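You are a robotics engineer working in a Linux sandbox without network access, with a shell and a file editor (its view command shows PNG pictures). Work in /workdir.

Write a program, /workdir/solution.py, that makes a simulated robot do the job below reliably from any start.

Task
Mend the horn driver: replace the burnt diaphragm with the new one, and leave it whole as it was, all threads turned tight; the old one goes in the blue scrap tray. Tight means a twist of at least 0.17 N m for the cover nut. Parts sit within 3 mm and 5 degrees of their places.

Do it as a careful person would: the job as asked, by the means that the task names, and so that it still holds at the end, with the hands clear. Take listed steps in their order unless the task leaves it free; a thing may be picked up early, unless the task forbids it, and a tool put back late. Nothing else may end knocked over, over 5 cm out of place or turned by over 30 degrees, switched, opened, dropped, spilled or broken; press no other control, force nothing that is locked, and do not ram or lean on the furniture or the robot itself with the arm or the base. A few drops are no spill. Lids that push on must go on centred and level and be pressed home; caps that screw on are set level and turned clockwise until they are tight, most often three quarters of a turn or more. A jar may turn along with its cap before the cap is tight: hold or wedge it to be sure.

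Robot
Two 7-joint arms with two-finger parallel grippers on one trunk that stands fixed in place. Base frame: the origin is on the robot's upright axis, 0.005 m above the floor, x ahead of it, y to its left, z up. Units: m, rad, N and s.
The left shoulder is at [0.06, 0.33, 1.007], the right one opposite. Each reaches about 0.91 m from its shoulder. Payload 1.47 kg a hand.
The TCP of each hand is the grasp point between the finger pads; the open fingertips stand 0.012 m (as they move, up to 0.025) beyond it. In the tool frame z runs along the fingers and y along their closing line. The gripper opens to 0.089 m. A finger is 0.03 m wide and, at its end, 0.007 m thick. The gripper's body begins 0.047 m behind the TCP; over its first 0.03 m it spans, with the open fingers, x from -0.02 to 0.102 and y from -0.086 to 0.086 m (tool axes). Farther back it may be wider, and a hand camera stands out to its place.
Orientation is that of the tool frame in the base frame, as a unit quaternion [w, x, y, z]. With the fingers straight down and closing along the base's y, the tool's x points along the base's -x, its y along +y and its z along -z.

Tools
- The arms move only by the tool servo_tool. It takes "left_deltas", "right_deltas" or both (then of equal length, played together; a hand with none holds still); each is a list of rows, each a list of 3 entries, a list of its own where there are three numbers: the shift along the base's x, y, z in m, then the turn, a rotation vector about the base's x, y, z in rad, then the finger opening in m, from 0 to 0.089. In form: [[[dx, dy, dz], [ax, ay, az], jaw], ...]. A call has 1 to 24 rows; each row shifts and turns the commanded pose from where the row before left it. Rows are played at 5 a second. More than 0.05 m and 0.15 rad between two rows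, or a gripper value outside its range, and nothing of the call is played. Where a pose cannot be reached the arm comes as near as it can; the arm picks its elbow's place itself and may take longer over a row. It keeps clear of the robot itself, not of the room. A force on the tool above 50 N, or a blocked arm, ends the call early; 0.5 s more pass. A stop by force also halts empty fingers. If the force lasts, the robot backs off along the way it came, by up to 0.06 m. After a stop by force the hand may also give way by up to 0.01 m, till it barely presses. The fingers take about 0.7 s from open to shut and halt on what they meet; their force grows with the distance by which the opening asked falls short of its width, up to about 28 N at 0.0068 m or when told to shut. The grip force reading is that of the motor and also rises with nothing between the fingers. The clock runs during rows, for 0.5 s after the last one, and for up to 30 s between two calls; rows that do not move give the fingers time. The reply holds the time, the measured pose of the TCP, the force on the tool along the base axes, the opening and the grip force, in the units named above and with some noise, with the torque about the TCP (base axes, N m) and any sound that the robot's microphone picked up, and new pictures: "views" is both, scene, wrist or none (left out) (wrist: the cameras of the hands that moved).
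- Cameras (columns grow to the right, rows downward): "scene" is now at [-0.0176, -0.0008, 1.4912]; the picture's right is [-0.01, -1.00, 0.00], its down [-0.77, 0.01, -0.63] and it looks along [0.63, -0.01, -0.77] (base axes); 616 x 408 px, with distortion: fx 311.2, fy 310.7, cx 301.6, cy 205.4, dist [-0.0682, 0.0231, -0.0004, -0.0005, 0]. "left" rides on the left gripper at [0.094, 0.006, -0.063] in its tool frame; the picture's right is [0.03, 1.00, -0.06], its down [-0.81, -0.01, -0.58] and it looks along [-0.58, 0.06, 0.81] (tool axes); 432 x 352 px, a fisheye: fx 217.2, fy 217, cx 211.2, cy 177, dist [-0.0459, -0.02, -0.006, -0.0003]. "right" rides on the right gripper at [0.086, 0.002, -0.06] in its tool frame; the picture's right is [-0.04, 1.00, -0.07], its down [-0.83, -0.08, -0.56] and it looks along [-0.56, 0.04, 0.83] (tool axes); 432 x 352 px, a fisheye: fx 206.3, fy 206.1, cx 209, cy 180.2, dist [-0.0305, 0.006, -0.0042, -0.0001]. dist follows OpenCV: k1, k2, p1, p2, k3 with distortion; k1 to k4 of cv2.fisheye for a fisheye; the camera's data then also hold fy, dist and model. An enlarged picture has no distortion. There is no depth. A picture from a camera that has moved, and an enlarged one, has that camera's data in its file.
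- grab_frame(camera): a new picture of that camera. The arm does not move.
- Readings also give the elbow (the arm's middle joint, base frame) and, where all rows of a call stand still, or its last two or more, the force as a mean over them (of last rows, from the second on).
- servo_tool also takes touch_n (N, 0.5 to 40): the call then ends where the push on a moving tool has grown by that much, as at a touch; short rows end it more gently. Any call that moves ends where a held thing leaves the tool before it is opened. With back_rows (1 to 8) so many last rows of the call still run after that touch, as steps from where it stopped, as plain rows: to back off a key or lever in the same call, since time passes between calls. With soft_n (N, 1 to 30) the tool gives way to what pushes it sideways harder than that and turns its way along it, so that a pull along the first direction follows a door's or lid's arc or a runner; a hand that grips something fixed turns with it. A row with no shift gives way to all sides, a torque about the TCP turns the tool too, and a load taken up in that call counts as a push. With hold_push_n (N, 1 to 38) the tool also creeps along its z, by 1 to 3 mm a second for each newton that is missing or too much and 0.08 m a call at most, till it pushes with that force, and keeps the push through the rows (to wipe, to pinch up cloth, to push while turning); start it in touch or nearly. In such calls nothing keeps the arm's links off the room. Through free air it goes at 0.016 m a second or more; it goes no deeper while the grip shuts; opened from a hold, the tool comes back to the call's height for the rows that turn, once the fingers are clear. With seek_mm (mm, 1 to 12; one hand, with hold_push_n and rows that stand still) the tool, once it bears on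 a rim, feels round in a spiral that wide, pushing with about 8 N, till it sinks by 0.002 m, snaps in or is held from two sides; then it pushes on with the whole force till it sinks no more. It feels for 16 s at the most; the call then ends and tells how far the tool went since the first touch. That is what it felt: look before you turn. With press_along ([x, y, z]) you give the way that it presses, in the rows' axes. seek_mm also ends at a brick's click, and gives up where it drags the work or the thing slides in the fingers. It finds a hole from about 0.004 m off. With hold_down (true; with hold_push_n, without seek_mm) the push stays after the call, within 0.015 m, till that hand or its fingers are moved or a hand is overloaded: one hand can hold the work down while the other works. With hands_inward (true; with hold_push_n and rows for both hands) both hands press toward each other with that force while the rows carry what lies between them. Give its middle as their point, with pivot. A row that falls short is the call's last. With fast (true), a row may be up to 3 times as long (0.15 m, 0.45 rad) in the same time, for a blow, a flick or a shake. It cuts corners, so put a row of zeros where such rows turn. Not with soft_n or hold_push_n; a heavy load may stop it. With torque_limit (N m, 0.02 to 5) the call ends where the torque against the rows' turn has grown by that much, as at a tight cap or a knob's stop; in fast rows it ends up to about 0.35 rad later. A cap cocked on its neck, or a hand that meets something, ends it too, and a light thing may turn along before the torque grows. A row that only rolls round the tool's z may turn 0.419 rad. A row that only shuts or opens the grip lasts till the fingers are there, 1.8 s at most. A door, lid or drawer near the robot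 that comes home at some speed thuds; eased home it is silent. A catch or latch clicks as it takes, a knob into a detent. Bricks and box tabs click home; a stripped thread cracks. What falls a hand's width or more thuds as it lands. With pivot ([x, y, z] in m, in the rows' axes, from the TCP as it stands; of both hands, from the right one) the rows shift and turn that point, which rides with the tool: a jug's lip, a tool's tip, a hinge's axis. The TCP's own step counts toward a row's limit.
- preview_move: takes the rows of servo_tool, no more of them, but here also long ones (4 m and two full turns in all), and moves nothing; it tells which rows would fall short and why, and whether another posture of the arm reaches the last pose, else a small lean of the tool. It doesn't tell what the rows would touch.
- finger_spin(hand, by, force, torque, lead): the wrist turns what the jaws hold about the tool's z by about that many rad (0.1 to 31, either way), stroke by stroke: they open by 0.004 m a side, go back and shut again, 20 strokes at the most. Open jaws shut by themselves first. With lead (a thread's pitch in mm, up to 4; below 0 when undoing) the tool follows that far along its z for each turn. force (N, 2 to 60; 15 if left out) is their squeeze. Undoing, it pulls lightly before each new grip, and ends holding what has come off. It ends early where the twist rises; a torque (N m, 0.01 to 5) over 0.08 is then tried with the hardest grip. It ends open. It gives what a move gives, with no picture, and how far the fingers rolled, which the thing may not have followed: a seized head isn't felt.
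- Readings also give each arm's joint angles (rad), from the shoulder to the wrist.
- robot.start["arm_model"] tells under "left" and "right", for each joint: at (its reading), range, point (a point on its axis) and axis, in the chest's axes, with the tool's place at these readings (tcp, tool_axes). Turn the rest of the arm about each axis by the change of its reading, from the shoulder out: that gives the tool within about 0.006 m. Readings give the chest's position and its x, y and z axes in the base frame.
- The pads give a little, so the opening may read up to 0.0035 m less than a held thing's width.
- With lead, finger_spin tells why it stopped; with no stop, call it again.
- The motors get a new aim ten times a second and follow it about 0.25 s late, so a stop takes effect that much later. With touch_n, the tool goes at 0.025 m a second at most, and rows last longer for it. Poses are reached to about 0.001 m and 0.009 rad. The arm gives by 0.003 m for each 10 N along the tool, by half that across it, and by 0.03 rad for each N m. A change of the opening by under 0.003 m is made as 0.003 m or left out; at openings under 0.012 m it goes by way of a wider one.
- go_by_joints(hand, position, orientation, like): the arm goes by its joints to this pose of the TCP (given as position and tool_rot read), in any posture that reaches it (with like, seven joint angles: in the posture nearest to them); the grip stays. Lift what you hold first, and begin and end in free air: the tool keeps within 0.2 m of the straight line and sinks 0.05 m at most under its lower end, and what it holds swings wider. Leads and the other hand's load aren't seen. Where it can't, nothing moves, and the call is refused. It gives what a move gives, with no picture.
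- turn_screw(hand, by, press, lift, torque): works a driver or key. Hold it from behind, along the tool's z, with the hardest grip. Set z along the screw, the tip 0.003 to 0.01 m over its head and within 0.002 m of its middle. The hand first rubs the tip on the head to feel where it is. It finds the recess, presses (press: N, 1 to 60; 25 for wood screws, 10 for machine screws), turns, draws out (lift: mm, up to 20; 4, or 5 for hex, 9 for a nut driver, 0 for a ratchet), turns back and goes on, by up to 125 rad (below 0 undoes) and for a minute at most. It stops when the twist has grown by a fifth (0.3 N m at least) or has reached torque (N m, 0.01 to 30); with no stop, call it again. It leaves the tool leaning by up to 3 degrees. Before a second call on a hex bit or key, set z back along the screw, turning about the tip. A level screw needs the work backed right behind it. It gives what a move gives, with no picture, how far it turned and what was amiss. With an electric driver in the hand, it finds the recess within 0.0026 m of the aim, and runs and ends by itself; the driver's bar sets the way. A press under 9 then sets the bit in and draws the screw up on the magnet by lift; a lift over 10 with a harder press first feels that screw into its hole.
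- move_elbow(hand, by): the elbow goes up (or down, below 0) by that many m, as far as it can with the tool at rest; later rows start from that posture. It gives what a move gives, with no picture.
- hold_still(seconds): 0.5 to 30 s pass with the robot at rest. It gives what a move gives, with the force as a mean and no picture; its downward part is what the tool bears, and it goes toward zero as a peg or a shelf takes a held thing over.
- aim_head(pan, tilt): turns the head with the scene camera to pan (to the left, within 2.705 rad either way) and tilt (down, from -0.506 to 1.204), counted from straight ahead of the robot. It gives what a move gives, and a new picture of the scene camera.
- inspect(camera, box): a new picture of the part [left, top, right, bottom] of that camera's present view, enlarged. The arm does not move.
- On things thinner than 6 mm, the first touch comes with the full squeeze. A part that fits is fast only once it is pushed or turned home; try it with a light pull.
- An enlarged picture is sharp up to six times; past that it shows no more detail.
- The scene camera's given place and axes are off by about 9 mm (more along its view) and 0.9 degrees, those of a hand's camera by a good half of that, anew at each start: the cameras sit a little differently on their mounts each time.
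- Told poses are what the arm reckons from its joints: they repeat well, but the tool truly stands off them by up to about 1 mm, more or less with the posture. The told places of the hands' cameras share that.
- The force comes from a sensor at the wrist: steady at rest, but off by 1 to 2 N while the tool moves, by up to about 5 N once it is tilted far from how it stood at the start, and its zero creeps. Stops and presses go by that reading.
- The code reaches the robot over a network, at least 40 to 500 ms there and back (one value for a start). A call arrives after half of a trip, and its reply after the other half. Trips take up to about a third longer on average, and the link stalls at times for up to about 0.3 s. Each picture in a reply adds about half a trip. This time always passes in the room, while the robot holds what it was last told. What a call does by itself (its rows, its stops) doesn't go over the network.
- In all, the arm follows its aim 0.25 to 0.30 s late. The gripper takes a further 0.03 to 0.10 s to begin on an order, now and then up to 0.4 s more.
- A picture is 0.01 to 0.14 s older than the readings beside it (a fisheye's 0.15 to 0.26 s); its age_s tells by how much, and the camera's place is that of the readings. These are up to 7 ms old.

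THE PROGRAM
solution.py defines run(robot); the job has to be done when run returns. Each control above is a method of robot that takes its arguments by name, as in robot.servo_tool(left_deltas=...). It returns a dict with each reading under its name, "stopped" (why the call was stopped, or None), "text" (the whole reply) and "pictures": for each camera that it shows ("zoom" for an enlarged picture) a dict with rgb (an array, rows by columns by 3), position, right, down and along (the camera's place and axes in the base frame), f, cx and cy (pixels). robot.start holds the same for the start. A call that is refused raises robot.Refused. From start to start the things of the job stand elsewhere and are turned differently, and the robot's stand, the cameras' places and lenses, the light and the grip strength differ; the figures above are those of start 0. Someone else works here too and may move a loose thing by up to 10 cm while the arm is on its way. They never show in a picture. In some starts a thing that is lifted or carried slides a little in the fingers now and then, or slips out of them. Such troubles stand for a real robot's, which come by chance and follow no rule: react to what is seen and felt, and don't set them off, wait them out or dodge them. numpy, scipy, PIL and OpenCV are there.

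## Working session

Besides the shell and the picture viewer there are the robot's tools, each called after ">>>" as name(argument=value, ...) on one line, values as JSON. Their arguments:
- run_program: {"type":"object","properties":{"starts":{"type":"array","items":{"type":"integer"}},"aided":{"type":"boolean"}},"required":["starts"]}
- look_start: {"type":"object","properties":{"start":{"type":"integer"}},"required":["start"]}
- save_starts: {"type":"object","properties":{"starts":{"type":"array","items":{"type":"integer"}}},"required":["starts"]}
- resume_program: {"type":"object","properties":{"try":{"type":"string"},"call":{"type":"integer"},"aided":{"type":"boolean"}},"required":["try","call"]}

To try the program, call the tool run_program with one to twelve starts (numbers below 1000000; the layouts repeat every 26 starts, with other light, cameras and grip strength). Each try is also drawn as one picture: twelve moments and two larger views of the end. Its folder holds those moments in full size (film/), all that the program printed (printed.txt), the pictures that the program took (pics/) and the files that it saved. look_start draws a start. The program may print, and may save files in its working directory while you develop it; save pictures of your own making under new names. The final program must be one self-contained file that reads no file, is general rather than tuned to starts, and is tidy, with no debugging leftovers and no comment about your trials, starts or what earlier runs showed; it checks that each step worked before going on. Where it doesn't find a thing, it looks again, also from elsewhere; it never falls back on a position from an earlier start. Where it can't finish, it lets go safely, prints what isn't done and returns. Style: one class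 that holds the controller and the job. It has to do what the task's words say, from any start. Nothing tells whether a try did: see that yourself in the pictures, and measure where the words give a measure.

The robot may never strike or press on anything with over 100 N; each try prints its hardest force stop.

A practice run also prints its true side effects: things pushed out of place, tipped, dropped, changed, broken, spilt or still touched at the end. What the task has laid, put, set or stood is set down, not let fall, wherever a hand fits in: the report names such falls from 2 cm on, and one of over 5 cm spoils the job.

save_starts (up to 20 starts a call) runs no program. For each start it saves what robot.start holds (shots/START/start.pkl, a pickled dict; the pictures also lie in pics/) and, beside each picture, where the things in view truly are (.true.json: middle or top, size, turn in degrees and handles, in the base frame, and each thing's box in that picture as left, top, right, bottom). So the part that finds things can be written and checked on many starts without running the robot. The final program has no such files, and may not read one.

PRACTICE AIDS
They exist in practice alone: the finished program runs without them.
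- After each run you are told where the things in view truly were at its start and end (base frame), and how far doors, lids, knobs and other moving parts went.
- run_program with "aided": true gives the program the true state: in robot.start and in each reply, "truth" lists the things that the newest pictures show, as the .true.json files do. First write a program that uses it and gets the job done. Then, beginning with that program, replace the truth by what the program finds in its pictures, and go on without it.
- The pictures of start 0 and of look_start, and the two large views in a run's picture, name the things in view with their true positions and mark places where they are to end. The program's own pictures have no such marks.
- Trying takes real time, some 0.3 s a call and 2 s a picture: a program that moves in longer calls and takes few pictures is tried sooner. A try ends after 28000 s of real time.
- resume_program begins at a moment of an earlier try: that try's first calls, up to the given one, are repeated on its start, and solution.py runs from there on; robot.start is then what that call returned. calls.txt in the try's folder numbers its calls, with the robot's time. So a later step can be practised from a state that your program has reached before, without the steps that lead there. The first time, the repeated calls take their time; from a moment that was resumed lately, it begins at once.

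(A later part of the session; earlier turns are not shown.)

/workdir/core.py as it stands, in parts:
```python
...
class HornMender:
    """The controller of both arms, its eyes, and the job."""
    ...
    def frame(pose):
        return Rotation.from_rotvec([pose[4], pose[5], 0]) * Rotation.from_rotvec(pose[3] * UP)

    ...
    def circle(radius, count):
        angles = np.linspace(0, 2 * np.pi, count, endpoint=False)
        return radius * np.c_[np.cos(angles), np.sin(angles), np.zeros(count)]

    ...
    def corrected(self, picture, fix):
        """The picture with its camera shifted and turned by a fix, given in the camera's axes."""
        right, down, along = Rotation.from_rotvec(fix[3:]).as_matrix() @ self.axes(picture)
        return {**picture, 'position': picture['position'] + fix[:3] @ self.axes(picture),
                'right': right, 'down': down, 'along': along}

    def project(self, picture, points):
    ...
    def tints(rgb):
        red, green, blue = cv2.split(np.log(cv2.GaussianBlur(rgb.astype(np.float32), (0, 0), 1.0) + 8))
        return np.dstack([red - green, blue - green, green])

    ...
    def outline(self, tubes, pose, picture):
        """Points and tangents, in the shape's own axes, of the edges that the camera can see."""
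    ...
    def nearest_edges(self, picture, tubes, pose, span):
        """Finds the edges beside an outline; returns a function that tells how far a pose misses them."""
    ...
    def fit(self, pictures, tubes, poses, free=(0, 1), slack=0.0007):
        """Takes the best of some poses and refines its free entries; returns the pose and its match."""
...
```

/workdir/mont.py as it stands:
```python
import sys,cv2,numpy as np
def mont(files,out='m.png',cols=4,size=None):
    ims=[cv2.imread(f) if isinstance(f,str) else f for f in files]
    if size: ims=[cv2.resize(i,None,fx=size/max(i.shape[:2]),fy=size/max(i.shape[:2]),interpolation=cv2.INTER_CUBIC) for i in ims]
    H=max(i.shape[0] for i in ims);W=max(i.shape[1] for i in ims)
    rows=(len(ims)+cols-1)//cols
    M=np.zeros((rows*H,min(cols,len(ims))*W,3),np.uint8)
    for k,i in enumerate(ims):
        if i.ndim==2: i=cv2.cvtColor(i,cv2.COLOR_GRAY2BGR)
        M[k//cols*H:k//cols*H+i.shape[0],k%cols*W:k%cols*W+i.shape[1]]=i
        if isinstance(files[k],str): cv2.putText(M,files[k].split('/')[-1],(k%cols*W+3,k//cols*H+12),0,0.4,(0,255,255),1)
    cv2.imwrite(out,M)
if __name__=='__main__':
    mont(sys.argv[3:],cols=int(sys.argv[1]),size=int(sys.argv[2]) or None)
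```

```bash
cd /workdir; grep -v ' \. [lr] ' runs/012_start10/log.txt | cut -c1-190 | awk 'NR<12 || NR>26' | head -70; grep -A30 'slide_driver' runs/012_start10/log.txt | grep ' \. l' | cut -c1-120 | sed -n 7,14p; grep -A50 '> pick' runs/012_start10/log.txt | grep ' \. l' | cut -c1-175 | sed -n 5,32p
```

```text
   0    0.0  ===== unfold the right arm
   1    4.4  ===== unfold the left arm
   2    9.0  ===== find the driver
   6   12.0  fit#1 from_head magnet (0, 1) [0.7114 0.0497 0.76   0.     0.     0.    ] score 0.79 err [ 0.4 -8.3  6. ] tilt 0
   7   12.0  fit#2 from_head magnet (0, 1, 3) [ 0.712   0.0497  0.76   -0.1305  0.      0.    ] score 0.56 err [ 1.  -8.3  6. ] tilt 0
   7   12.0  > calibrate left 
  10   18.8   fit#3 calibrate cover (0, 1, 2, 3) [ 0.7096  0.0559  0.8203 -0.1822  0.      0.    ] score 0.76 err [-1.4 -2.1  7.3] tilt 0
  10   18.8   fit#4 calibrate nut 1 (0, 1, 2) [ 0.7644  0.0467  0.8185 -0.1305  0.      0.    ] score 0.92 err [ 1.4 -5.3 -1.5] tilt 0
  10   18.8   fit#5 calibrate nut 2 (0, 1, 2) [ 0.6893  0.1007  0.8188 -0.1305  0.      0.    ] score 0.91 err [-0.7 -4.3 -1.2] tilt 0
  10   18.8   fit#6 calibrate nut 3 (0, 1, 2) [ 0.6802  0.0078  0.8166 -0.1305  0.      0.    ] score 0.89 err [ 0.2 -8.2 -2.4] tilt 0
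  12   21.9   fit#7 calibrate cover (0, 1, 2, 3) [ 0.7104  0.0558  0.8193 -0.1478  0.      0.    ] score 0.74 err [-0.6 -2.2  6.3] tilt 0
  18   34.5  < calibrate (array([[0.7109, 0.0574, 0.8433],        [0.7627, 0.0526, 0.8416],        [0.6891, 0.1048, 0.8412],        [0.6808, 0.015 , 0.8406]]), array([-0.027 ,  0.4676, -0.88
  21   42.4  > touch_down left 0.8635
  22   44.7  < touch_down 0.0
  22   44.7  ===== find the tray and the new diaphragm
  29   56.1  > spot_tray  [0.45 0.  ] 0.55
  29   56.1  < spot_tray namespace(pose=array([ 0.5816, -0.2942,  0.7535,  0.4049,  0.    ,  0.    ]), size=array([0.1037, 0.1224]))
  33   59.4  fit#23 from_head new diaphragm (0, 1) [ 0.6228 -0.1539  0.7535  0.      0.      0.    ] score 0.89 err [-4.2 -0.9  0.5] tilt 0
  37   63.0  ===== bring the driver within reach
  37   63.0  > slide_driver [ 0.6449  0.0535  0.7535 -0.0927  0.      0.    ]
  37   63.0   > check_driver left
  39   68.1    fit#24 check_driver magnet (0, 1, 3) [ 0.7104  0.0585  0.7535 -0.0924  0.      0.    ] score 0.87 err [-0.6  0.5 -0.5] tilt 0
  39   68.1   > stance left cover [0.7104 0.0585 0.8139] [0.     0.     0.0341] -0.0924 6
  39   68.1   < stance ((0.14416278635715346), (-0.09236125361727388), 0.0)
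  42   74.3   fit#25 sight cover (0, 1, 3) [ 0.712   0.0582  0.8139 -0.1067  0.      0.    ] score 0.64 err [1.  0.2 0.9] tilt 0
  42   74.3   fit#26 sight cover (0, 1, 3) [ 0.712   0.0581  0.8139 -0.1183  0.      0.    ] score 0.63 err [1.  0.1 0.9] tilt 0
  52   93.8   > check_driver left
  55   96.0    fit#27 check_driver magnet (0, 1, 3) [ 0.6512  0.0582  0.7535 -0.0011  0.      0.    ] score 0.84 err [ 0.2  0.2 -0.5] tilt 0
  55   96.0   > stance left cover [0.6512 0.0582 0.8139] [0.     0.     0.0341] -0.0011 6
  55   96.0   < stance ((0.0001847881868432556), (-0.0010786380025556985), 0.0)
  58  100.1   fit#28 sight cover (0, 1, 3) [ 0.652   0.0583  0.8139 -0.0184  0.      0.    ] score 0.60 err [1.  0.3 0.9] tilt 0
  58  100.1   fit#29 sight cover (0, 1, 3) [ 0.6521  0.0583  0.8139 -0.0181  0.      0.    ] score 0.60 err [1.1 0.3 0.9] tilt 0
  66  113.7   > check_driver left
  69  115.8    fit#30 check_driver magnet (0, 1, 3) [0.6482 0.0581 0.7535 0.0321 0.     0.    ] score 0.86 err [ 0.2  0.1 -0.5] tilt 0
  69  115.8   > stance left cover [0.6482 0.0581 0.8139] [0.     0.     0.0341] 0.0321 6
  69  115.8   < stance ((0.00021632388946422459), (0.0321144848642132), 0.0)
  72  119.6   fit#31 sight cover (0, 1, 3) [0.6491 0.0585 0.8139 0.0103 0.     0.    ] score 0.62 err [1.1 0.5 0.9] tilt 0
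  72  119.6   fit#32 sight cover (0, 1, 3) [0.6491 0.0585 0.8139 0.0082 0.     0.    ] score 0.61 err [1.1 0.5 0.9] tilt 0
  83  137.4   > check_driver left
  86  139.7    fit#33 check_driver magnet (0, 1, 3) [0.6485 0.0581 0.7535 0.0331 0.     0.    ] score 0.86 err [ 0.5  0.1 -0.5] tilt 0
  86  139.7   > stance left cover [0.6485 0.0581 0.8139] [0.     0.     0.0341] 0.0331 6
  86  139.7   < stance ((0.0002170900946469617), (0.03314998532295099), 0.0)
  89  143.7   fit#34 sight cover (0, 1, 3) [0.649  0.0586 0.8139 0.02   0.     0.    ] score 0.62 err [1.  0.6 0.9] tilt 0
  89  143.7   fit#35 sight cover (0, 1, 3) [0.649  0.0586 0.8139 0.02   0.     0.    ] score 0.62 err [1.  0.6 0.9] tilt 0
 100  161.3  ===== take off nut 1
 100  161.3  > check_driver left
 103  163.4   fit#36 check_driver magnet (0, 1, 3) [0.6483 0.0583 0.7535 0.0324 0.     0.    ] score 0.84 err [ 0.3  0.3 -0.5] tilt 0
 103  163.4  > stance left nut 1 [0.7003 0.06   0.8208] [0.     0.     0.0283] 0.0324 6
 103  163.4  < stance ((0.00018625636035186877), (0.03244452079845722), 0.0)
 103  163.4  > stance right nut 1 [0.7003 0.06   0.8208] [0.     0.     0.0283] 0.0324 6
 103  163.4  < stance ((2.3634991493145017), (0.032444520798457166), 0.0)
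 103  163.4  > pick left nut 1
 103  163.4   > stroke_yaws left nut 1 [0.7003 0.06   0.8208 0.0324 0.     0.    ]
 103  163.4   < stroke_yaws ((-2.8991297605852564), (2.1008702394147436))
 106  171.6   fit#37 sight nut 1 (0, 1) [0.6985 0.0583 0.8208 0.0324 0.     0.    ] score 0.85 err [-1.5 -0.7  0.8] tilt 0
 123  222.4  > put_down left 
 123  222.4   > free_place nut 1 
 123  222.4   < free_place [0.68   0.215  0.7535]
 123  222.4   > stance left nut 1 [0.68   0.215  0.7535] [-0.0011 -0.001   0.0283] 2.1009
 123  222.4   < stance ((0.005217888627166091), (2.100870239414744), (0.0))
 126  229.9   > touch_down left 0.7818
 127  233.7   < touch_down 0.0005713842136816361
 130  236.4   fit#38 sight nut 1 (0, 1) [0.6803 0.2155 0.7535 0.0324 0.     0.    ] score 0.85 err [-0.7  0.5 -0.5] tilt 0
 130  236.4  ===== take off nut 2
 130  236.4  ===== let go
 130  236.4  > make_safe
 132  239.5  ===== clear the hands
 134  243.9  ===== clear the hands
Not done: take off nut 2, take off nut 3, take off cover, take off spacer ring, scrap the burnt diaphragm, fit the new diaphragm, fit the spacer ring, fit the cover, tighten nut 1, tighten n
  46   81.3   . l 10 {'touch_n': 6} [0.7121, 0.0581, 0.8475] F [0.0, 0.4, 0.2] M [-0.06, 0.01, 0.01] w 0.0452 0.0 q [-2.
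  47   82.8   . l 3 {} [0.7121, 0.0581, 0.8476] F [0.1, 0.6, -0.2] M [-0.12, 0.05, 0.01] w 0.0331 28.0 q [-2.473, -1.154
  48   88.3   . l 24 {} [0.6521, 0.0579, 0.8482] F [12.8, 2.2, -0.3] M [-0.06, -0.23, 0.03] w 0.0331 28.1 q [-2.206, -0.
  49   90.2   . l 6 {} [0.6481, 0.0582, 0.8482] F [11.7, 8.3, -0.3] M [-0.04, -0.21, 0.01] w 0.0331 27.6 q [-2.19, -0.88
  50   91.0   . l 1 {} [0.6483, 0.0583, 0.8481] F [0.8, 0.0, -0.4] M [0.06, -0.03, 0.15] w 0.0331 27.4 q [-2.204, -0.89,
  51   92.3   . l 2 {} [0.6483, 0.0584, 0.8481] F [0.3, 0.3, -0.1] M [-0.02, 0.03, 0.0] w 0.0429 0.2 q [-2.204, -0.892, 
  52   93.8   . l 4 {} [0.648, 0.0582, 0.8778] F [0.0, 0.2, -0.3] M [-0.03, 0.01, 0.0] w 0.0429 0.1 q [-2.218, -0.848, 2
  53   94.7    . l 1 {} [0.6475, 0.0582, 0.8936] F [0.0, 0.3, 0.0] M [-0.04, 0.0, 0.01] w 0.0429 0.0 q [-2.217, -0.834, 
 109  175.7   . l 3 {} [0.6986, 0.0589, 0.8713] F [0.0, 0.3, -0.4] M [-0.03, 0.0, 0.01] w 0.0331 0.1 q [-2.499, -0.998, 2.618, 0.892, 0.447, 1.344, -2.667] 
 110  177.0   . l 3 {} [0.6988, 0.0578, 0.8702] F [-0.1, 0.3, -0.2] M [-0.04, -0.03, 0.01] w 0.0331 0.1 q [-2.499, -1.002, 2.618, 0.888, 0.449, 1.344, -2.665] 
 111  179.7   . l 10 {'touch_n': 6} [0.6981, 0.0582, 0.8488] F [0.0, 0.2, -0.4] M [-0.03, 0.0, 0.0] w 0.0331 0.1 q [-2.485, -1.012, 2.615, 0.935, 0.461, 1.293, -2.677] 
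 112  183.7   . l 16 {} [0.6998, 0.0592, 0.8499] F [5.8, 0.2, -4.5] M [-0.05, -0.2, 0.0] w 0.0197 27.9 q [-2.299, -1.201, 2.039, 0.901, 0.993, 1.461, 2.173] 
 113  188.2   . l 16 {} [0.6984, 0.0587, 0.8506] F [0.1, 0.4, -0.5] M [-0.05, 0.0, 0.01] w 0.0307 0.1 q [-2.489, -1.002, 2.627, 0.946, 0.449, 1.285, -2.679] 
 114  192.3   . l 16 {} [0.6992, 0.0599, 0.8507] F [3.1, 2.2, -3.1] M [-0.01, -0.01, 0.0] w 0.0209 27.6 q [-2.293, -1.216, 2.004, 0.894, 1.021, 1.48, 2.164] 
 115  193.6   . l 3 {} [0.6992, 0.0599, 0.8507] F [4.6, 2.2, -6.1] M [-0.07, -0.02, 0.02] w 0.0209 27.9 q [-2.295, -1.216, 2.004, 0.892, 1.021, 1.482, 2.166] 
 116  198.1   . l 16 {} [0.6982, 0.0578, 0.8508] F [0.0, 0.1, -0.5] M [-0.01, 0.0, 0.0] w 0.0307 0.0 q [-2.461, -1.023, 2.557, 0.934, 0.511, 1.306, -2.7] 
 117  202.2   . l 16 {} [0.6997, 0.0593, 0.8515] F [6.5, 0.7, -4.6] M [0.0, -0.15, 0.01] w 0.0197 27.9 q [-2.29, -1.223, 1.983, 0.892, 1.044, 1.487, 2.157] 
 118  206.7   . l 16 {} [0.6985, 0.058, 0.8513] F [0.2, 0.2, -0.4] M [-0.01, 0.03, -0.01] w 0.0307 0.1 q [-2.442, -1.031, 2.512, 0.934, 0.553, 1.312, -2.717] 
 119  210.8   . l 16 {} [0.7003, 0.0583, 0.8522] F [7.4, -0.5, -3.4] M [-0.03, -0.29, 0.03] w 0.0197 27.7 q [-2.286, -1.232, 1.962, 0.888, 1.065, 1.494, 2.159] 
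 120  215.3   . l 16 {} [0.6983, 0.0583, 0.8522] F [0.1, 0.2, -0.3] M [-0.03, 0.0, 0.01] w 0.0307 0.2 q [-2.424, -1.047, 2.464, 0.927, 0.593, 1.33, -2.726] 
 121  219.4   . l 16 {} [0.6992, 0.0597, 0.8551] F [2.2, 1.9, -0.6] M [0.03, -0.1, -0.01] w 0.0209 27.6 q [-2.29, -1.237, 1.946, 0.878, 1.075, 1.515, 2.157] 
 122  220.7   . l 3 {} [0.6989, 0.0597, 0.8563] F [2.7, 1.8, -1.9] M [0.01, -0.09, 0.01] w 0.0209 27.6 q [-2.292, -1.236, 1.946, 0.876, 1.075, 1.518, 2.157] 
 123  222.4   . l 1 {'touch_n': 14} [0.6981, 0.0585, 0.8825] F [0.1, -0.3, -0.4] M [0.03, 0.0, 0.0] w 0.0209 27.6 q [-2.316, -1.21, 1.937, 0.822, 1.063, 1.569, 2.171] 
 124  223.4   . l 1 {} [0.6982, 0.0589, 0.8932] F [-0.1, 0.1, -0.7] M [0.0, -0.03, 0.01] w 0.0209 28.1 q [-2.33, -1.199, 1.936, 0.796, 1.059, 1.592, 2.18] 
 125  225.3   . l 6 {} [0.6797, 0.2172, 0.894] F [0.1, 0.0, -0.8] M [0.0, 0.01, 0.0] w 0.0209 28.1 q [-2.222, -1.058, 1.847, 1.333, 1.005, 1.459, 1.791] 
 126  229.9   . l 3 {'touch_n': 5} [0.6798, 0.2166, 0.7939] F [-0.2, 0.0, -0.6] M [0.01, -0.03, 0.01] w 0.0209 28.3 q [-2.218, -1.183, 1.939, 1.417, 1.115, 1.299, 1.742] 
 127  233.7    . l 20 {'touch_n': 3.0} [0.6801, 0.2161, 0.7824] F [0.1, -0.1, 0.2] M [0.02, -0.04, 0.0] w 0.0209 27.8 q [-2.222, -1.199, 1.95, 1.417, 1.127, 1.283, 1.738] stop
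 128  234.9   . l 2 {} [0.6801, 0.2161, 0.7824] F [0.0, -0.3, -0.1] M [0.05, -0.01, 0.0] w 0.0299 0.0 q [-2.222, -1.199, 1.951, 1.417, 1.127, 1.283, 1.738] 
 129  236.4   . l 4 {} [0.6798, 0.2164, 0.8125] F [0.1, -0.1, -0.5] M [0.02, 0.01, 0.01] w 0.0299 0.1 q [-2.213, -1.159, 1.916, 1.41, 1.098, 1.328, 1.749] 
 131  238.0   . l 2 {} [0.68, 0.2166, 0.8125] F [0.0, -0.1, -0.5] M [0.02, 0.0, 0.0] w 0.0389 0.0 q [-2.215, -1.161, 1.916, 1.408, 1.096, 1.328, 1.749] 
 132  239.5   . l 4 {} [0.6799, 0.2166, 0.8423] F [-0.1, -0.1, -0.6] M [0.01, -0.01, 0.0] w 0.0391 0.0 q [-2.211, -1.124, 1.883, 1.391, 1.066, 1.375, 1.759] 
 133  240.6  . l 2 {} [0.6798, 0.2165, 0.894] F [-0.1, 0.1, 0.0] M [-0.01, -0.01, 0.01] w 0.0389 0.1 q [-2.218, -1.065, 1.834, 1.335, 1.016, 1.464, 1.787] 
 134  243.9  . l 13 {} [0.359, 0.5697, 1.0807] F [0.0, 0.1, -0.1] M [0.0, -0.01, 0.01] w 0.0389 0.1 q [-1.808, -0.555, 0.848, 2.016, 0.41, 1.527, 0.503] 
```

```bash
cd /workdir && awk '($1>=60 && $1<=65) || ($1>=76 && $1<=82)' runs/012_start10/log.txt | cut -c1-125; sed -n '48,51p;62,65p' runs/012_start10/calls.txt | cut -c1-300;  grep -A50 '> pick' runs/012_start3/log.txt | grep -E ' \. l|fit' | cut -c1-170 | sed -n 3,26p
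```

```text
  60  104.5   . l 10 {'touch_n': 6} [0.652, 0.0584, 0.8481] F [0.2, 0.3, 0.1] M [-0.04, 0.03, 0.0] w 0.0447 0.0 q [-2.222, -0
  61  106.0   . l 3 {} [0.652, 0.0583, 0.8482] F [0.3, 0.3, -0.2] M [0.02, 0.03, -0.07] w 0.0331 27.6 q [-2.222, -0.899, 2.36
  62  108.1   . l 7 {} [0.6503, 0.0581, 0.8481] F [10.6, 2.8, -0.2] M [-0.05, -0.16, 0.04] w 0.0331 27.3 q [-2.204, -0.883, 2
  63  110.0   . l 6 {} [0.6467, 0.0581, 0.8483] F [10.8, 8.0, -0.1] M [-0.06, -0.21, 0.0] w 0.0328 27.2 q [-2.19, -0.876, 2.3
  64  110.9   . l 1 {} [0.647, 0.0582, 0.8482] F [0.7, 0.5, -0.1] M [0.09, 0.04, 0.13] w 0.0328 27.2 q [-2.204, -0.885, 2.36,
  65  112.2   . l 2 {} [0.647, 0.0582, 0.8482] F [0.2, 0.0, -0.2] M [0.01, 0.03, -0.01] w 0.0415 0.0 q [-2.204, -0.885, 2.36,
  76  125.2   . l 3 {} [0.649, 0.0588, 0.8725] F [0.3, 0.4, -0.1] M [-0.06, 0.04, 0.0] w 0.0447 0.0 q [-2.201, -0.873, 2.325,
  77  128.1   . l 11 {'touch_n': 6} [0.6495, 0.0582, 0.8479] F [0.6, 0.3, -0.3] M [-0.04, 0.08, 0.01] w 0.0447 0.1 q [-2.197,
  78  129.5   . l 3 {} [0.6495, 0.0584, 0.848] F [-0.1, 0.5, 0.4] M [-0.06, 0.02, 0.04] w 0.0331 27.7 q [-2.197, -0.904, 2.33
  79  132.0   . l 9 {} [0.6477, 0.0582, 0.8479] F [1.7, 5.1, 0.2] M [0.05, 0.0, 0.14] w 0.0328 27.7 q [-2.208, -0.878, 2.372,
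  80  133.7   . l 5 {} [0.6476, 0.0581, 0.848] F [4.1, 8.7, 0.2] M [0.07, 0.01, -0.01] w 0.0328 27.1 q [-2.204, -0.878, 2.37,
  81  134.6   . l 1 {} [0.6476, 0.0582, 0.848] F [0.8, 0.7, 0.1] M [0.16, 0.04, 0.13] w 0.0328 26.9 q [-2.206, -0.878, 2.37, 
  82  135.9   . l 2 {} [0.6476, 0.0579, 0.8479] F [0.0, 0.2, 0.0] M [-0.04, -0.02, 0.0] w 0.0415 0.1 q [-2.215, -0.885, 2.374
48 88.3 s servo_tool
49 90.2 s servo_tool
50 91.0 s servo_tool
51 92.3 s servo_tool
62 108.1 s servo_tool
63 110.0 s servo_tool
64 110.9 s servo_tool
65 112.2 s servo_tool
  42   81.8   . l 3 {'touch_n': 6} [0.6567, 0.1139, 0.8706] F [-0.1, 0.2, 0.2] M [-0.03, -0.01, 0.0] w 0.0329 0.1 q [-2.428, -0.717, 2.621, 1.391, 0.372, 1.133, -2.705] 
  43   81.8   fit#25 sight nut 1 (0, 1) [0.6548 0.1137 0.821  0.0956 0.     0.    ] score 0.85 err [-2.2 -0.3  0. ] tilt 0
  44   83.6   . l 3 {} [0.6546, 0.1139, 0.8708] F [0.1, 0.3, 0.3] M [-0.05, 0.02, 0.02] w 0.0329 0.1 q [-2.423, -0.71, 2.62, 1.401, 0.372, 1.129, -2.704] 
  45   86.3   . l 10 {'touch_n': 6} [0.6548, 0.1138, 0.8492] F [0.0, 0.2, 0.3] M [-0.02, 0.0, 0.01] w 0.0329 0.0 q [-2.442, -0.73, 2.653, 1.424, 0.367, 1.079, -2.702] 
  46   90.5   . l 16 {} [0.6553, 0.1157, 0.85] F [2.1, 2.8, -3.8] M [-0.06, -0.05, 0.0] w 0.0196 28.0 q [-2.058, -1.107, 1.894, 1.372, 1.038, 1.379, 2.004] 
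  47   95.1   . l 16 {} [0.6552, 0.1132, 0.8503] F [0.0, 0.1, 0.1] M [0.0, 0.0, 0.01] w 0.0308 0.1 q [-2.416, -0.738, 2.616, 1.421, 0.391, 1.087, -2.717] 
  48   99.5   . l 16 {} [0.6569, 0.1131, 0.8512] F [7.2, 0.3, -4.1] M [-0.08, -0.09, -0.01] w 0.0196 28.4 q [-2.056, -1.11, 1.888, 1.367, 1.049, 1.381, 1.998] 
  49  104.0   . l 16 {} [0.6544, 0.1132, 0.8513] F [0.0, 0.1, 0.2] M [-0.01, -0.01, 0.01] w 0.0308 0.0 q [-2.388, -0.745, 2.576, 1.424, 0.422, 1.094, -2.735] 
  50  108.2   . l 16 {} [0.6565, 0.1135, 0.8521] F [7.6, 0.1, -4.3] M [-0.03, -0.25, 0.0] w 0.0196 27.9 q [-2.058, -1.115, 1.881, 1.36, 1.051, 1.391, 2.004] 
  51  112.8   . l 16 {} [0.6548, 0.1138, 0.852] F [-0.4, 0.3, 0.2] M [-0.04, -0.06, 0.01] w 0.0308 0.1 q [-2.395, -0.744, 2.585, 1.422, 0.412, 1.094, -2.73] 
  52  117.1   . l 16 {} [0.6565, 0.1136, 0.8528] F [8.2, 0.5, -4.8] M [-0.08, -0.07, -0.02] w 0.0196 27.6 q [-2.049, -1.129, 1.859, 1.361, 1.073, 1.401, 1.995] 
  53  121.7   . l 16 {} [0.6546, 0.1135, 0.8527] F [-0.3, 0.2, -0.1] M [-0.03, -0.04, 0.01] w 0.0308 0.2 q [-2.37, -0.752, 2.546, 1.422, 0.447, 1.103, -2.747] 
  54  125.8   . l 16 {} [0.6563, 0.1136, 0.8535] F [8.0, 0.0, -4.5] M [-0.09, -0.08, 0.0] w 0.0196 28.1 q [-2.044, -1.147, 1.833, 1.361, 1.098, 1.419, 1.986] 
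  55  130.4   . l 16 {} [0.6545, 0.1135, 0.8532] F [0.0, 0.2, 0.0] M [-0.03, 0.0, 0.0] w 0.0308 0.1 q [-2.339, -0.768, 2.498, 1.417, 0.485, 1.117, -2.763] 
  56  134.8   . l 16 {} [0.6565, 0.1138, 0.854] F [7.3, 0.9, -4.3] M [0.0, -0.26, -0.03] w 0.0196 28.0 q [-2.04, -1.166, 1.808, 1.354, 1.121, 1.44, 1.984] 
  57  139.3   . l 16 {} [0.6553, 0.1133, 0.8542] F [-0.1, 0.4, 0.3] M [-0.05, -0.02, 0.01] w 0.0308 0.1 q [-2.311, -0.787, 2.45, 1.408, 0.522, 1.133, -2.786] 
  58  143.5   . l 16 {} [0.6564, 0.1134, 0.8548] F [7.6, 0.7, -4.0] M [-0.04, -0.27, 0.0] w 0.0196 27.6 q [-2.039, -1.178, 1.791, 1.353, 1.138, 1.452, 1.979] 
  59  148.1   . l 16 {} [0.6551, 0.1135, 0.855] F [0.0, 0.4, 0.0] M [-0.06, 0.0, 0.01] w 0.0308 0.1 q [-2.288, -0.799, 2.412, 1.405, 0.553, 1.147, -2.803] 
  60  152.2   . l 16 {} [0.6565, 0.1134, 0.8558] F [8.1, 0.4, -4.4] M [-0.07, -0.09, 0.0] w 0.0196 28.2 q [-2.035, -1.189, 1.775, 1.351, 1.152, 1.464, 1.974] 
  61  156.8   . l 16 {} [0.6553, 0.1134, 0.8559] F [-0.2, 0.2, -0.1] M [-0.03, -0.04, 0.0] w 0.0308 0.1 q [-2.264, -0.819, 2.367, 1.398, 0.592, 1.166, -2.817] 
  62  161.0   . l 16 {} [0.6558, 0.1147, 0.8566] F [3.8, 2.5, -3.0] M [-0.02, -0.11, 0.01] w 0.0207 28.7 q [-2.032, -1.206, 1.752, 1.351, 1.171, 1.482, 1.972] 
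  63  165.5   . l 16 {} [0.6551, 0.1133, 0.8566] F [-0.2, 0.4, 0.1] M [-0.06, -0.02, 0.01] w 0.0308 0.1 q [-2.243, -0.831, 2.334, 1.398, 0.621, 1.175, -2.834] 
  64  170.1   . l 16 {} [0.6549, 0.1149, 0.8584] F [2.3, 3.4, -0.6] M [0.0, -0.05, 0.01] w 0.0207 27.6 q [-2.028, -1.213, 1.737, 1.351, 1.18, 1.494, 1.97] 
  65  171.5   . l 3 {} [0.6549, 0.115, 0.86] F [2.4, 2.7, -1.6] M [0.0, -0.06, 0.02] w 0.0207 27.9 q [-2.028, -1.21, 1.735, 1.351, 1.178, 1.496, 1.969] 
```

```bash
cd /workdir && cat > off.py <<'E'
import pickle,glob,sys,numpy as np,cv2
import core
from mont import mont
np.set_printoptions(precision=4,suppress=True,linewidth=200)
def mender(scale=1.0):
    m=object.__new__(core.HornMender); m.scale=scale; return m
def load(f):
    d=pickle.load(open(f,'rb'))
    for p in d['pics']:
        p['rgb']=cv2.imdecode(p['rgb'],1); p['tints']=core.HornMender.tints(p['rgb'])-d['white']
    return d
def state(f):
    m=object.__new__(core.HornMender); m.__dict__.update(pickle.load(open(f,'rb'))); return m
def overlay(d,name='',pose=None,tubes=None,k=-1):
    m=mender(d['scale']); p=d['pics'][k]; pose=d['pose'] if pose is None else pose
    P,T=m.outline(d['tubes'] if tubes is None else tubes,pose,p); im=p['rgb'][...,::-1].copy()
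    for u in m.project(p,m.frame(pose).apply(P)+pose[:3]): cv2.circle(im,tuple(int(a) for a in u.round()),1,(0,0,255),-1)
    cv2.putText(im,'%s %s %.2f'%(name,d['who'],d['score']),(3,16),0,0.6,(0,255,255),2); return im
if __name__=='__main__':
    ims=[]
    for a in sys.argv[3:]:
        run,ns=a.split(':')
        for n in ns.split(','):
            d=load('runs/%s/f%03d.pkl'%(run.replace('_','_start'),int(n)))
            ims+=[overlay(d,run+':'+n,k=k) for k in range(len(d['pics']))]
    mont(ims,cols=int(sys.argv[1]),size=int(sys.argv[2]) or None)
E
python3 off.py 4 400 012_3:24,25,26 012_10:25; grep -E 'fit|calibrate|touch' runs/012_start3/log.txt | cut -c1-200 | head -32; python3 -c "
from off import *
for n in (3,7,11,15,19,24,25):
    p=load('runs/012_start3/f%03d.pkl'%n)['pics'][0]; print(n,{k:v for k,v in p.items() if k not in('rgb','tints','right','down')},p['rgb'].shape)
print(state(sorted(glob.glob('runs/012_start3/s*.pkl'))[-1]).hands[0].fix)
"
```

```text
   6   12.8  fit#1 from_head magnet (0, 1) [0.5968 0.0932 0.76   0.     0.     0.    ] score 0.78 err [ -8.2 -15.8   5. ] tilt 0
   7   12.8  fit#2 from_head magnet (0, 1, 3) [0.5972 0.0928 0.76   0.1045 0.     0.    ] score 0.70 err [ -7.8 -16.2   5. ] tilt 0
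   7   12.8  > calibrate left 
  10   19.4   fit#3 calibrate cover (0, 1, 2, 3) [0.6048 0.1135 0.8217 0.1083 0.     0.    ] score 0.75 err [-0.2  4.5  6.7] tilt 0
  10   19.4   fit#4 calibrate nut 1 (0, 1, 2) [0.658  0.1165 0.8201 0.1045 0.     0.    ] score 0.85 err [ 1.   2.5 -0.9] tilt 0
  10   19.4   fit#5 calibrate nut 2 (0, 1, 2) [0.5741 0.1544 0.8226 0.1045 0.     0.    ] score 0.91 err [-0.9  3.4 -0.4] tilt 0
  10   19.4   fit#6 calibrate nut 3 (0, 1, 2) [0.583  0.0614 0.819  0.1045 0.     0.    ] score 0.83 err [-1.   0.4 -3. ] tilt 0
  12   22.6   fit#7 calibrate cover (0, 1, 2, 3) [0.6054 0.1131 0.821  0.1058 0.     0.    ] score 0.68 err [0.4 4.1 6. ] tilt 0
  12   22.6   fit#8 calibrate nut 1 (0, 1, 2) [0.6588 0.1148 0.8213 0.1045 0.     0.    ] score 0.89 err [1.8 0.8 0.3] tilt 0
  12   22.6   fit#9 calibrate nut 2 (0, 1, 2) [0.5749 0.154  0.8266 0.1045 0.     0.    ] score 0.86 err [-0.1  3.   3.6] tilt 0
  12   22.6   fit#10 calibrate nut 3 (0, 1, 2) [0.5834 0.0609 0.8229 0.1045 0.     0.    ] score 0.90 err [-0.6 -0.1  0.9] tilt 0
  14   27.8   fit#11 calibrate cover (0, 1, 2, 3) [0.6085 0.1061 0.8213 0.0836 0.     0.    ] score 0.69 err [ 3.5 -2.9  6.3] tilt 0
  14   27.8   fit#12 calibrate nut 1 (0, 1, 2) [0.6587 0.1125 0.8228 0.1045 0.     0.    ] score 0.80 err [ 1.7 -1.5  1.8] tilt 0
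  14   27.8   fit#13 calibrate nut 2 (0, 1, 2) [0.5739 0.1509 0.8241 0.1045 0.     0.    ] score 0.87 err [-1.1 -0.1  1.1] tilt 0
  14   27.8   fit#14 calibrate nut 3 (0, 1, 2) [0.5849 0.0588 0.8245 0.1045 0.     0.    ] score 0.86 err [ 0.9 -2.2  2.5] tilt 0
  16   33.1   fit#15 calibrate cover (0, 1, 2, 3) [0.601  0.1064 0.8215 0.112  0.     0.    ] score 0.72 err [-4.  -2.6  6.5] tilt 0
  16   33.1   fit#16 calibrate nut 1 (0, 1, 2) [0.657  0.1142 0.8217 0.1045 0.     0.    ] score 0.90 err [-0.   0.2  0.7] tilt 0
  16   33.1   fit#17 calibrate nut 2 (0, 1, 2) [0.5722 0.1519 0.8244 0.1045 0.     0.    ] score 0.86 err [-2.8  0.9  1.4] tilt 0
  16   33.1   fit#18 calibrate nut 3 (0, 1, 2) [0.5809 0.0598 0.8245 0.1045 0.     0.    ] score 0.87 err [-3.1 -1.2  2.5] tilt 0
  18   35.7   fit#19 calibrate cover (0, 1, 2, 3) [0.6009 0.1057 0.8218 0.103  0.     0.    ] score 0.70 err [-4.1 -3.3  6.8] tilt 0
  18   35.7   fit#20 calibrate nut 1 (0, 1, 2) [0.6563 0.1131 0.8198 0.1045 0.     0.    ] score 0.89 err [-0.7 -0.9 -1.2] tilt 0
  18   35.7   fit#21 calibrate nut 2 (0, 1, 2) [0.5717 0.1502 0.8238 0.1045 0.     0.    ] score 0.80 err [-3.3 -0.8  0.8] tilt 0
  18   35.7   fit#22 calibrate nut 3 (0, 1, 2) [0.5806 0.059  0.8236 0.1045 0.     0.    ] score 0.89 err [-3.4 -2.   1.6] tilt 0
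  18   35.7  < calibrate (array([[0.6047, 0.1087, 0.8446],        [0.6562, 0.1134, 0.8416],        [0.5749, 0.151 , 0.844 ],        [0.583 , 0.0617, 0.8426]]), array([-0.0551,  0.4603, -0.886 ]))
  20   42.4  . l 23 {'touch_n': 3.0} [0.6044, 0.1089, 0.8651] F [-0.4, 0.3, 0.9] M [0.01, -0.02, 0.0] w 0.0 19.0 q [-0.466, 0.887, 1.178, 1.621, -0.862, 1.236, -1.496] stopped in row 17 (left hand): t
  21   43.8  > touch_down left 0.8651
  22   45.8   . l 12 {'touch_n': 3.0} [0.6043, 0.1086, 0.8649] F [0.0, 0.1, 0.6] M [-0.01, 0.0, 0.01] w 0.0 19.0 q [-0.466, 0.885, 1.176, 1.623, -0.86, 1.232, -1.496] stopped in row 6 (left hand): the
  22   45.8  < touch_down -0.00019999999999997797
  33   61.1  fit#23 from_head new diaphragm (0, 1) [ 0.6086 -0.1702  0.7554  0.      0.      0.    ] score 0.90 err [ 6.6  0.8 -0.6] tilt 0
  39   70.2   fit#24 check_driver magnet (0, 1, 3) [0.605  0.109  0.7554 0.0956 0.     0.    ] score 0.84 err [ 0.  -0.   0.4] tilt 0
  42   81.8   . l 3 {'touch_n': 6} [0.6567, 0.1139, 0.8706] F [-0.1, 0.2, 0.2] M [-0.03, -0.01, 0.0] w 0.0329 0.1 q [-2.428, -0.717, 2.621, 1.391, 0.372, 1.133, -2.705] 
  43   81.8   fit#25 sight nut 1 (0, 1) [0.6548 0.1137 0.821  0.0956 0.     0.    ] score 0.85 err [-2.2 -0.3  0. ] tilt 0
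3 {'position': array([0.5991, 0.186 , 1.0583]), 'along': array([-0.0556, -0.4624, -0.885 ]), 'f': 488.1, 'cx': 186.8, 'cy': 298.8, 'age_s': 0.15} (432, 432, 3)
7 {'position': array([0.6037, 0.2027, 0.9684]), 'along': array([-0.0408, -0.4632, -0.8853]), 'f': 435.7, 'cx': 193.7, 'cy': 208.8, 'age_s': 0.177} (432, 432, 3)
11 {'position': array([0.691 , 0.0726, 0.9733]), 'along': array([-0.408 ,  0.2292, -0.8837]), 'f': 437.7, 'cx': 194.9, 'cy': 206.2, 'age_s': 0.151} (432, 432, 3)
15 {'position': array([0.535 , 0.0467, 0.9751]), 'along': array([ 0.3719,  0.2759, -0.8864]), 'f': 437.7, 'cx': 194.9, 'cy': 206.2, 'age_s': 0.154} (432, 432, 3)
19 {'position': array([0.5345, 0.047 , 1.0582]), 'along': array([ 0.3722,  0.2763, -0.886 ]), 'f': 654.4, 'cx': 185.0, 'cy': 300.8, 'age_s': 0.161} (432, 432, 3)
24 {'position': array([0.6068, 0.1684, 0.9734]), 'along': array([-0.0594, -0.4652, -0.8832]), 'f': 408.3, 'cx': 190.0, 'cy': 302.1, 'age_s': 0.167} (432, 432, 3)
25 {'position': array([0.5701, 0.0898, 0.9286]), 'along': array([ 0.4609,  0.0823, -0.8835]), 'f': 1059.9, 'cx': 177.1, 'cy': -42.3, 'age_s': 0.18} (432, 432, 3)
[-0.0007  0.0005  0.0067  0.0038 -0.0017 -0.0095]
```

View /workdir/m.png

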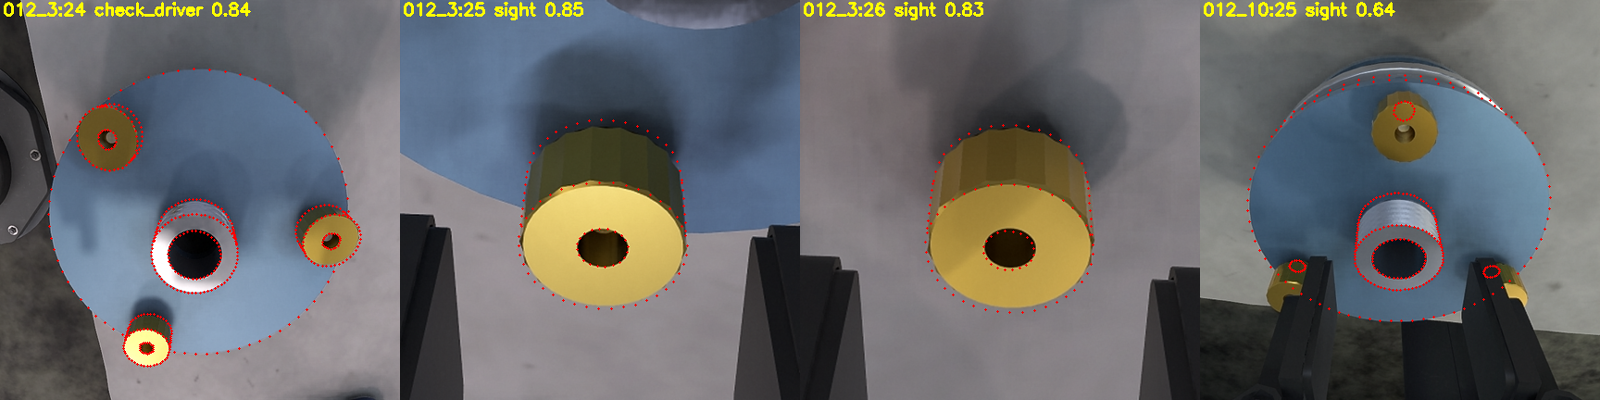

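```bash
cd /workdir && for s in 3 10; do awk '($1>=8 && $1<=20) || $1==38' runs/012_start$s/log.txt | grep ' \. l' | sed 's/F \[.*q/q/' | cut -c1-130; done
cat > dims.py <<'E'
from off import *
from scipy.optimize import least_squares
# joint fit of one shape's dimensions over saved fits; each fit keeps its own free pose entries
def tune(fits, make, x0, free):
    x=np.array(x0,float); B=np.eye(6)[list(free)]*0.001
    poses=[d['pose'].copy() for d in fits]
    for span in (0.0015,0.001,0.0006,0.0005):
        A=[];b=[]
        for i,d in enumerate(fits):
            m=mender(d['scale']); T=np.array(make(x))*0.001
            poses[i]=m.fit(d['pics'],T,poses[i][None],free)[0]; pose=poses[i]; J=[];r=[]
            for p in d['pics']:
                eye_out=m.outline
                f=m.nearest_edges(p,T,pose,span); cl=dict(zip(f.__code__.co_freevars,[c.cell_contents for c in f.__closure__]))
                P=cl['points']; n=cl['normals']; w=cl['weights']/cl['width']
                def shift(T2):
                    Q=P.copy(); done=np.zeros(len(P),bool)
                    for t,t2 in zip(T*m.scale,T2*m.scale):
                        rad=np.hypot(P[:,0]-t[0],P[:,1]-t[1])
                        for k in (4,5):
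                            on=~done&(abs(rad-t[k])<1e-7)&(P[:,2]>t[2]-1e-7)&(P[:,2]<t[3]+1e-7)&(t[k]>0); done|=on
                            if on.any():
                                Q[on,:2]=t2[:2]+(P[on,:2]-t[:2])*t2[k]/t[k]; Q[on,2]=np.interp(P[on,2],[t[2],t[3]+1e-9],t2[2:4])
                    return w*((m.project(p,m.frame(pose).apply(Q)+pose[:3])-cl['pixels'])*n).sum(1)
                r0=f(pose); Jx=np.array([shift(np.array(make(x+0.01*e))*0.001)/0.01 for e in np.eye(len(x))]).T
                Jp=np.array([(f(pose+0.01*e)-r0)/0.01 for e in B]).T; ww=1/np.sqrt(1+(r0/0.3)**2)
                J.append(np.c_[Jx,Jp]*ww[:,None]); r.append(r0*ww)
            J=np.vstack(J); r=np.concatenate(r); Jp=J[:,len(x):]; N=np.eye(len(r))-Jp@np.linalg.pinv(Jp)
            A.append(N@J[:,:len(x)]); b.append(N@r)
        A=np.vstack(A+[0.3*np.eye(len(x))]); x=x-np.linalg.lstsq(A,np.concatenate(b+[0*x]),rcond=None)[0]
    return x,poses
def calfits(run,k):
    st=state(sorted(glob.glob(run+'/s*.pkl'))[3]); D=[d for d in map(load,sorted(glob.glob(run+'/f0[0-2]*.pkl'))) if d['who']=='calibrate' and d['part']==k][:5]
    part=[p for p in st.parts if p.name==k][0]
    return dict(pics=[st.corrected(d['pics'][0],st.main.fix) for d in D],pose=part.pose,scale=st.scale)
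if __name__=='__main__':
  for run in sys.argv[1:]:
    F=[calfits(run,'nut %d'%i) for i in (1,2,3)]
    x,P=tune(F,lambda x:[(0,0,x[0],16.5,x[1],0),(0,0,16.5,16.5,0,x[2])],[4.8,10.3,3.15],(0,1,2)); print(run,F[0]['scale'],'nut',x,[(p-f['pose'])[:3]*1000 for p,f in zip(P,F)])
    F=[calfits(run,'cover')]
    x,P=tune(F,lambda x:[(0,0,x[4],x[0],x[1],0),(0,0,x[0],25,x[2],0),(0,0,25,25,0,x[3])],[5.5,63,16.5,10,0],(0,1,2)); print('cover',x,(P[0]-F[0]['pose'])[:3]*1000)
E
python3 dims.py runs/012_start*
```

```text
   8   19.4   . l 16 {} [0.597, 0.0926, 0.9946] q [-0.045, 0.457, 0.607, 1.438, -0.262, 1.333, 2.157] 
  11   22.6   . l 5 {} [0.6043, 0.1094, 0.9047] q [-0.059, 0.51, 0.55, 1.614, -0.29, 1.103, 2.18] 
  13   27.8   . l 18 {} [0.6058, 0.1105, 0.9096] q [-0.311, 0.628, 0.904, 1.593, -0.525, 1.18, 0.325] 
  15   33.1   . l 18 {} [0.6046, 0.108, 0.9111] q [-0.476, 0.853, 1.243, 1.557, -0.819, 1.337, -1.522] 
  17   35.7   . l 5 {} [0.6046, 0.1087, 0.9945] q [-0.443, 0.766, 1.283, 1.398, -0.724, 1.501, -1.585] 
  19   38.4  . l 5 {} [0.6044, 0.1086, 0.899] q [-0.478, 0.853, 1.223, 1.585, -0.829, 1.3, -1.513] 
  20   42.4  . l 23 {'touch_n': 3.0} [0.6044, 0.1089, 0.8651] q [-0.466, 0.887, 1.178, 1.621, -0.862, 1.236, -1.496] stopped in ro
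  38   70.2   . l 17 {} [0.6042, 0.0784, 0.9155] q [-2.297, -0.541, 2.609, 1.531, 0.29, 1.154, 1.827] 
   8   18.8   . l 18 {} [0.675, 0.0651, 0.995] q [0.215, 0.853, 0.463, 0.757, -0.34, 1.583, 2.119] 
  11   21.9   . l 5 {} [0.7014, 0.0574, 0.9078] q [0.232, 0.993, 0.422, 0.761, -0.351, 1.438, 2.112] 
  13   26.9   . l 18 {} [0.7021, 0.0581, 0.9089] q [0.154, 1.051, 0.675, 0.724, -0.576, 1.496, 0.18] 
  15   32.0   . l 18 {} [0.7011, 0.0603, 0.9085] q [0.075, 1.096, 0.911, 0.747, -0.782, 1.536, -1.759] 
  17   34.5   . l 5 {} [0.678, 0.0708, 0.9928] q [0.063, 0.962, 0.929, 0.733, -0.723, 1.665, -1.77] 
  19   37.1  . l 5 {} [0.7051, 0.0594, 0.8974] q [0.093, 1.107, 0.862, 0.738, -0.754, 1.506, -1.77] 
  20   41.1  . l 23 {'touch_n': 3.0} [0.7055, 0.0594, 0.8635] q [0.042, 1.14, 0.911, 0.827, -0.813, 1.442, -1.731] stopped in row 
  38   68.1    . l 19 {} [0.6903, 0.0358, 0.9132] q [-2.389, -1.103, 2.213, 0.724, 0.801, 1.555, 1.759] 
runs/012_start10 1.0066065853508186 nut [ 5.4403 10.2019  3.0892] [array([-0.0175, -0.0344, -0.0645]), array([-0.0529, -0.0358, -0.2037]), array([-0.0348,  0.025 , -0.1245])]
cover [ 5.8875 63.1233 16.5557 10.3067  0.5286] [-0.0345 -0.0161  0.0291]
runs/012_start3 1.0012359195575844 nut [ 5.4108 10.2048  3.1378] [array([ 0.0088,  0.0607, -0.0528]), array([-0.0235,  0.0038, -0.1679]), array([-0.0104, -0.0176, -0.06  ])]
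cover [ 6.0427 63.0709 16.5468 10.3705  0.3495] [-0.0316  0.0217  0.0198]
```

```bash
cd /workdir && ls runs/012_start10/film | tr '\n' ' '; python3 -c "
import cv2
i=cv2.imread('runs/012_start10/film.png'); print(i.shape); cv2.imwrite('m.png',i[int(i.shape[0]*0.58):])"
```

```text
00_0s.png 01_12s.png 02_37s.png 03_54s.png 04_60s.png 05_68s.png 06_94s.png 07_112s.png 08_136s.png 09_161s.png 10_207s.png 11_244s.png (1000, 1280, 3)
```

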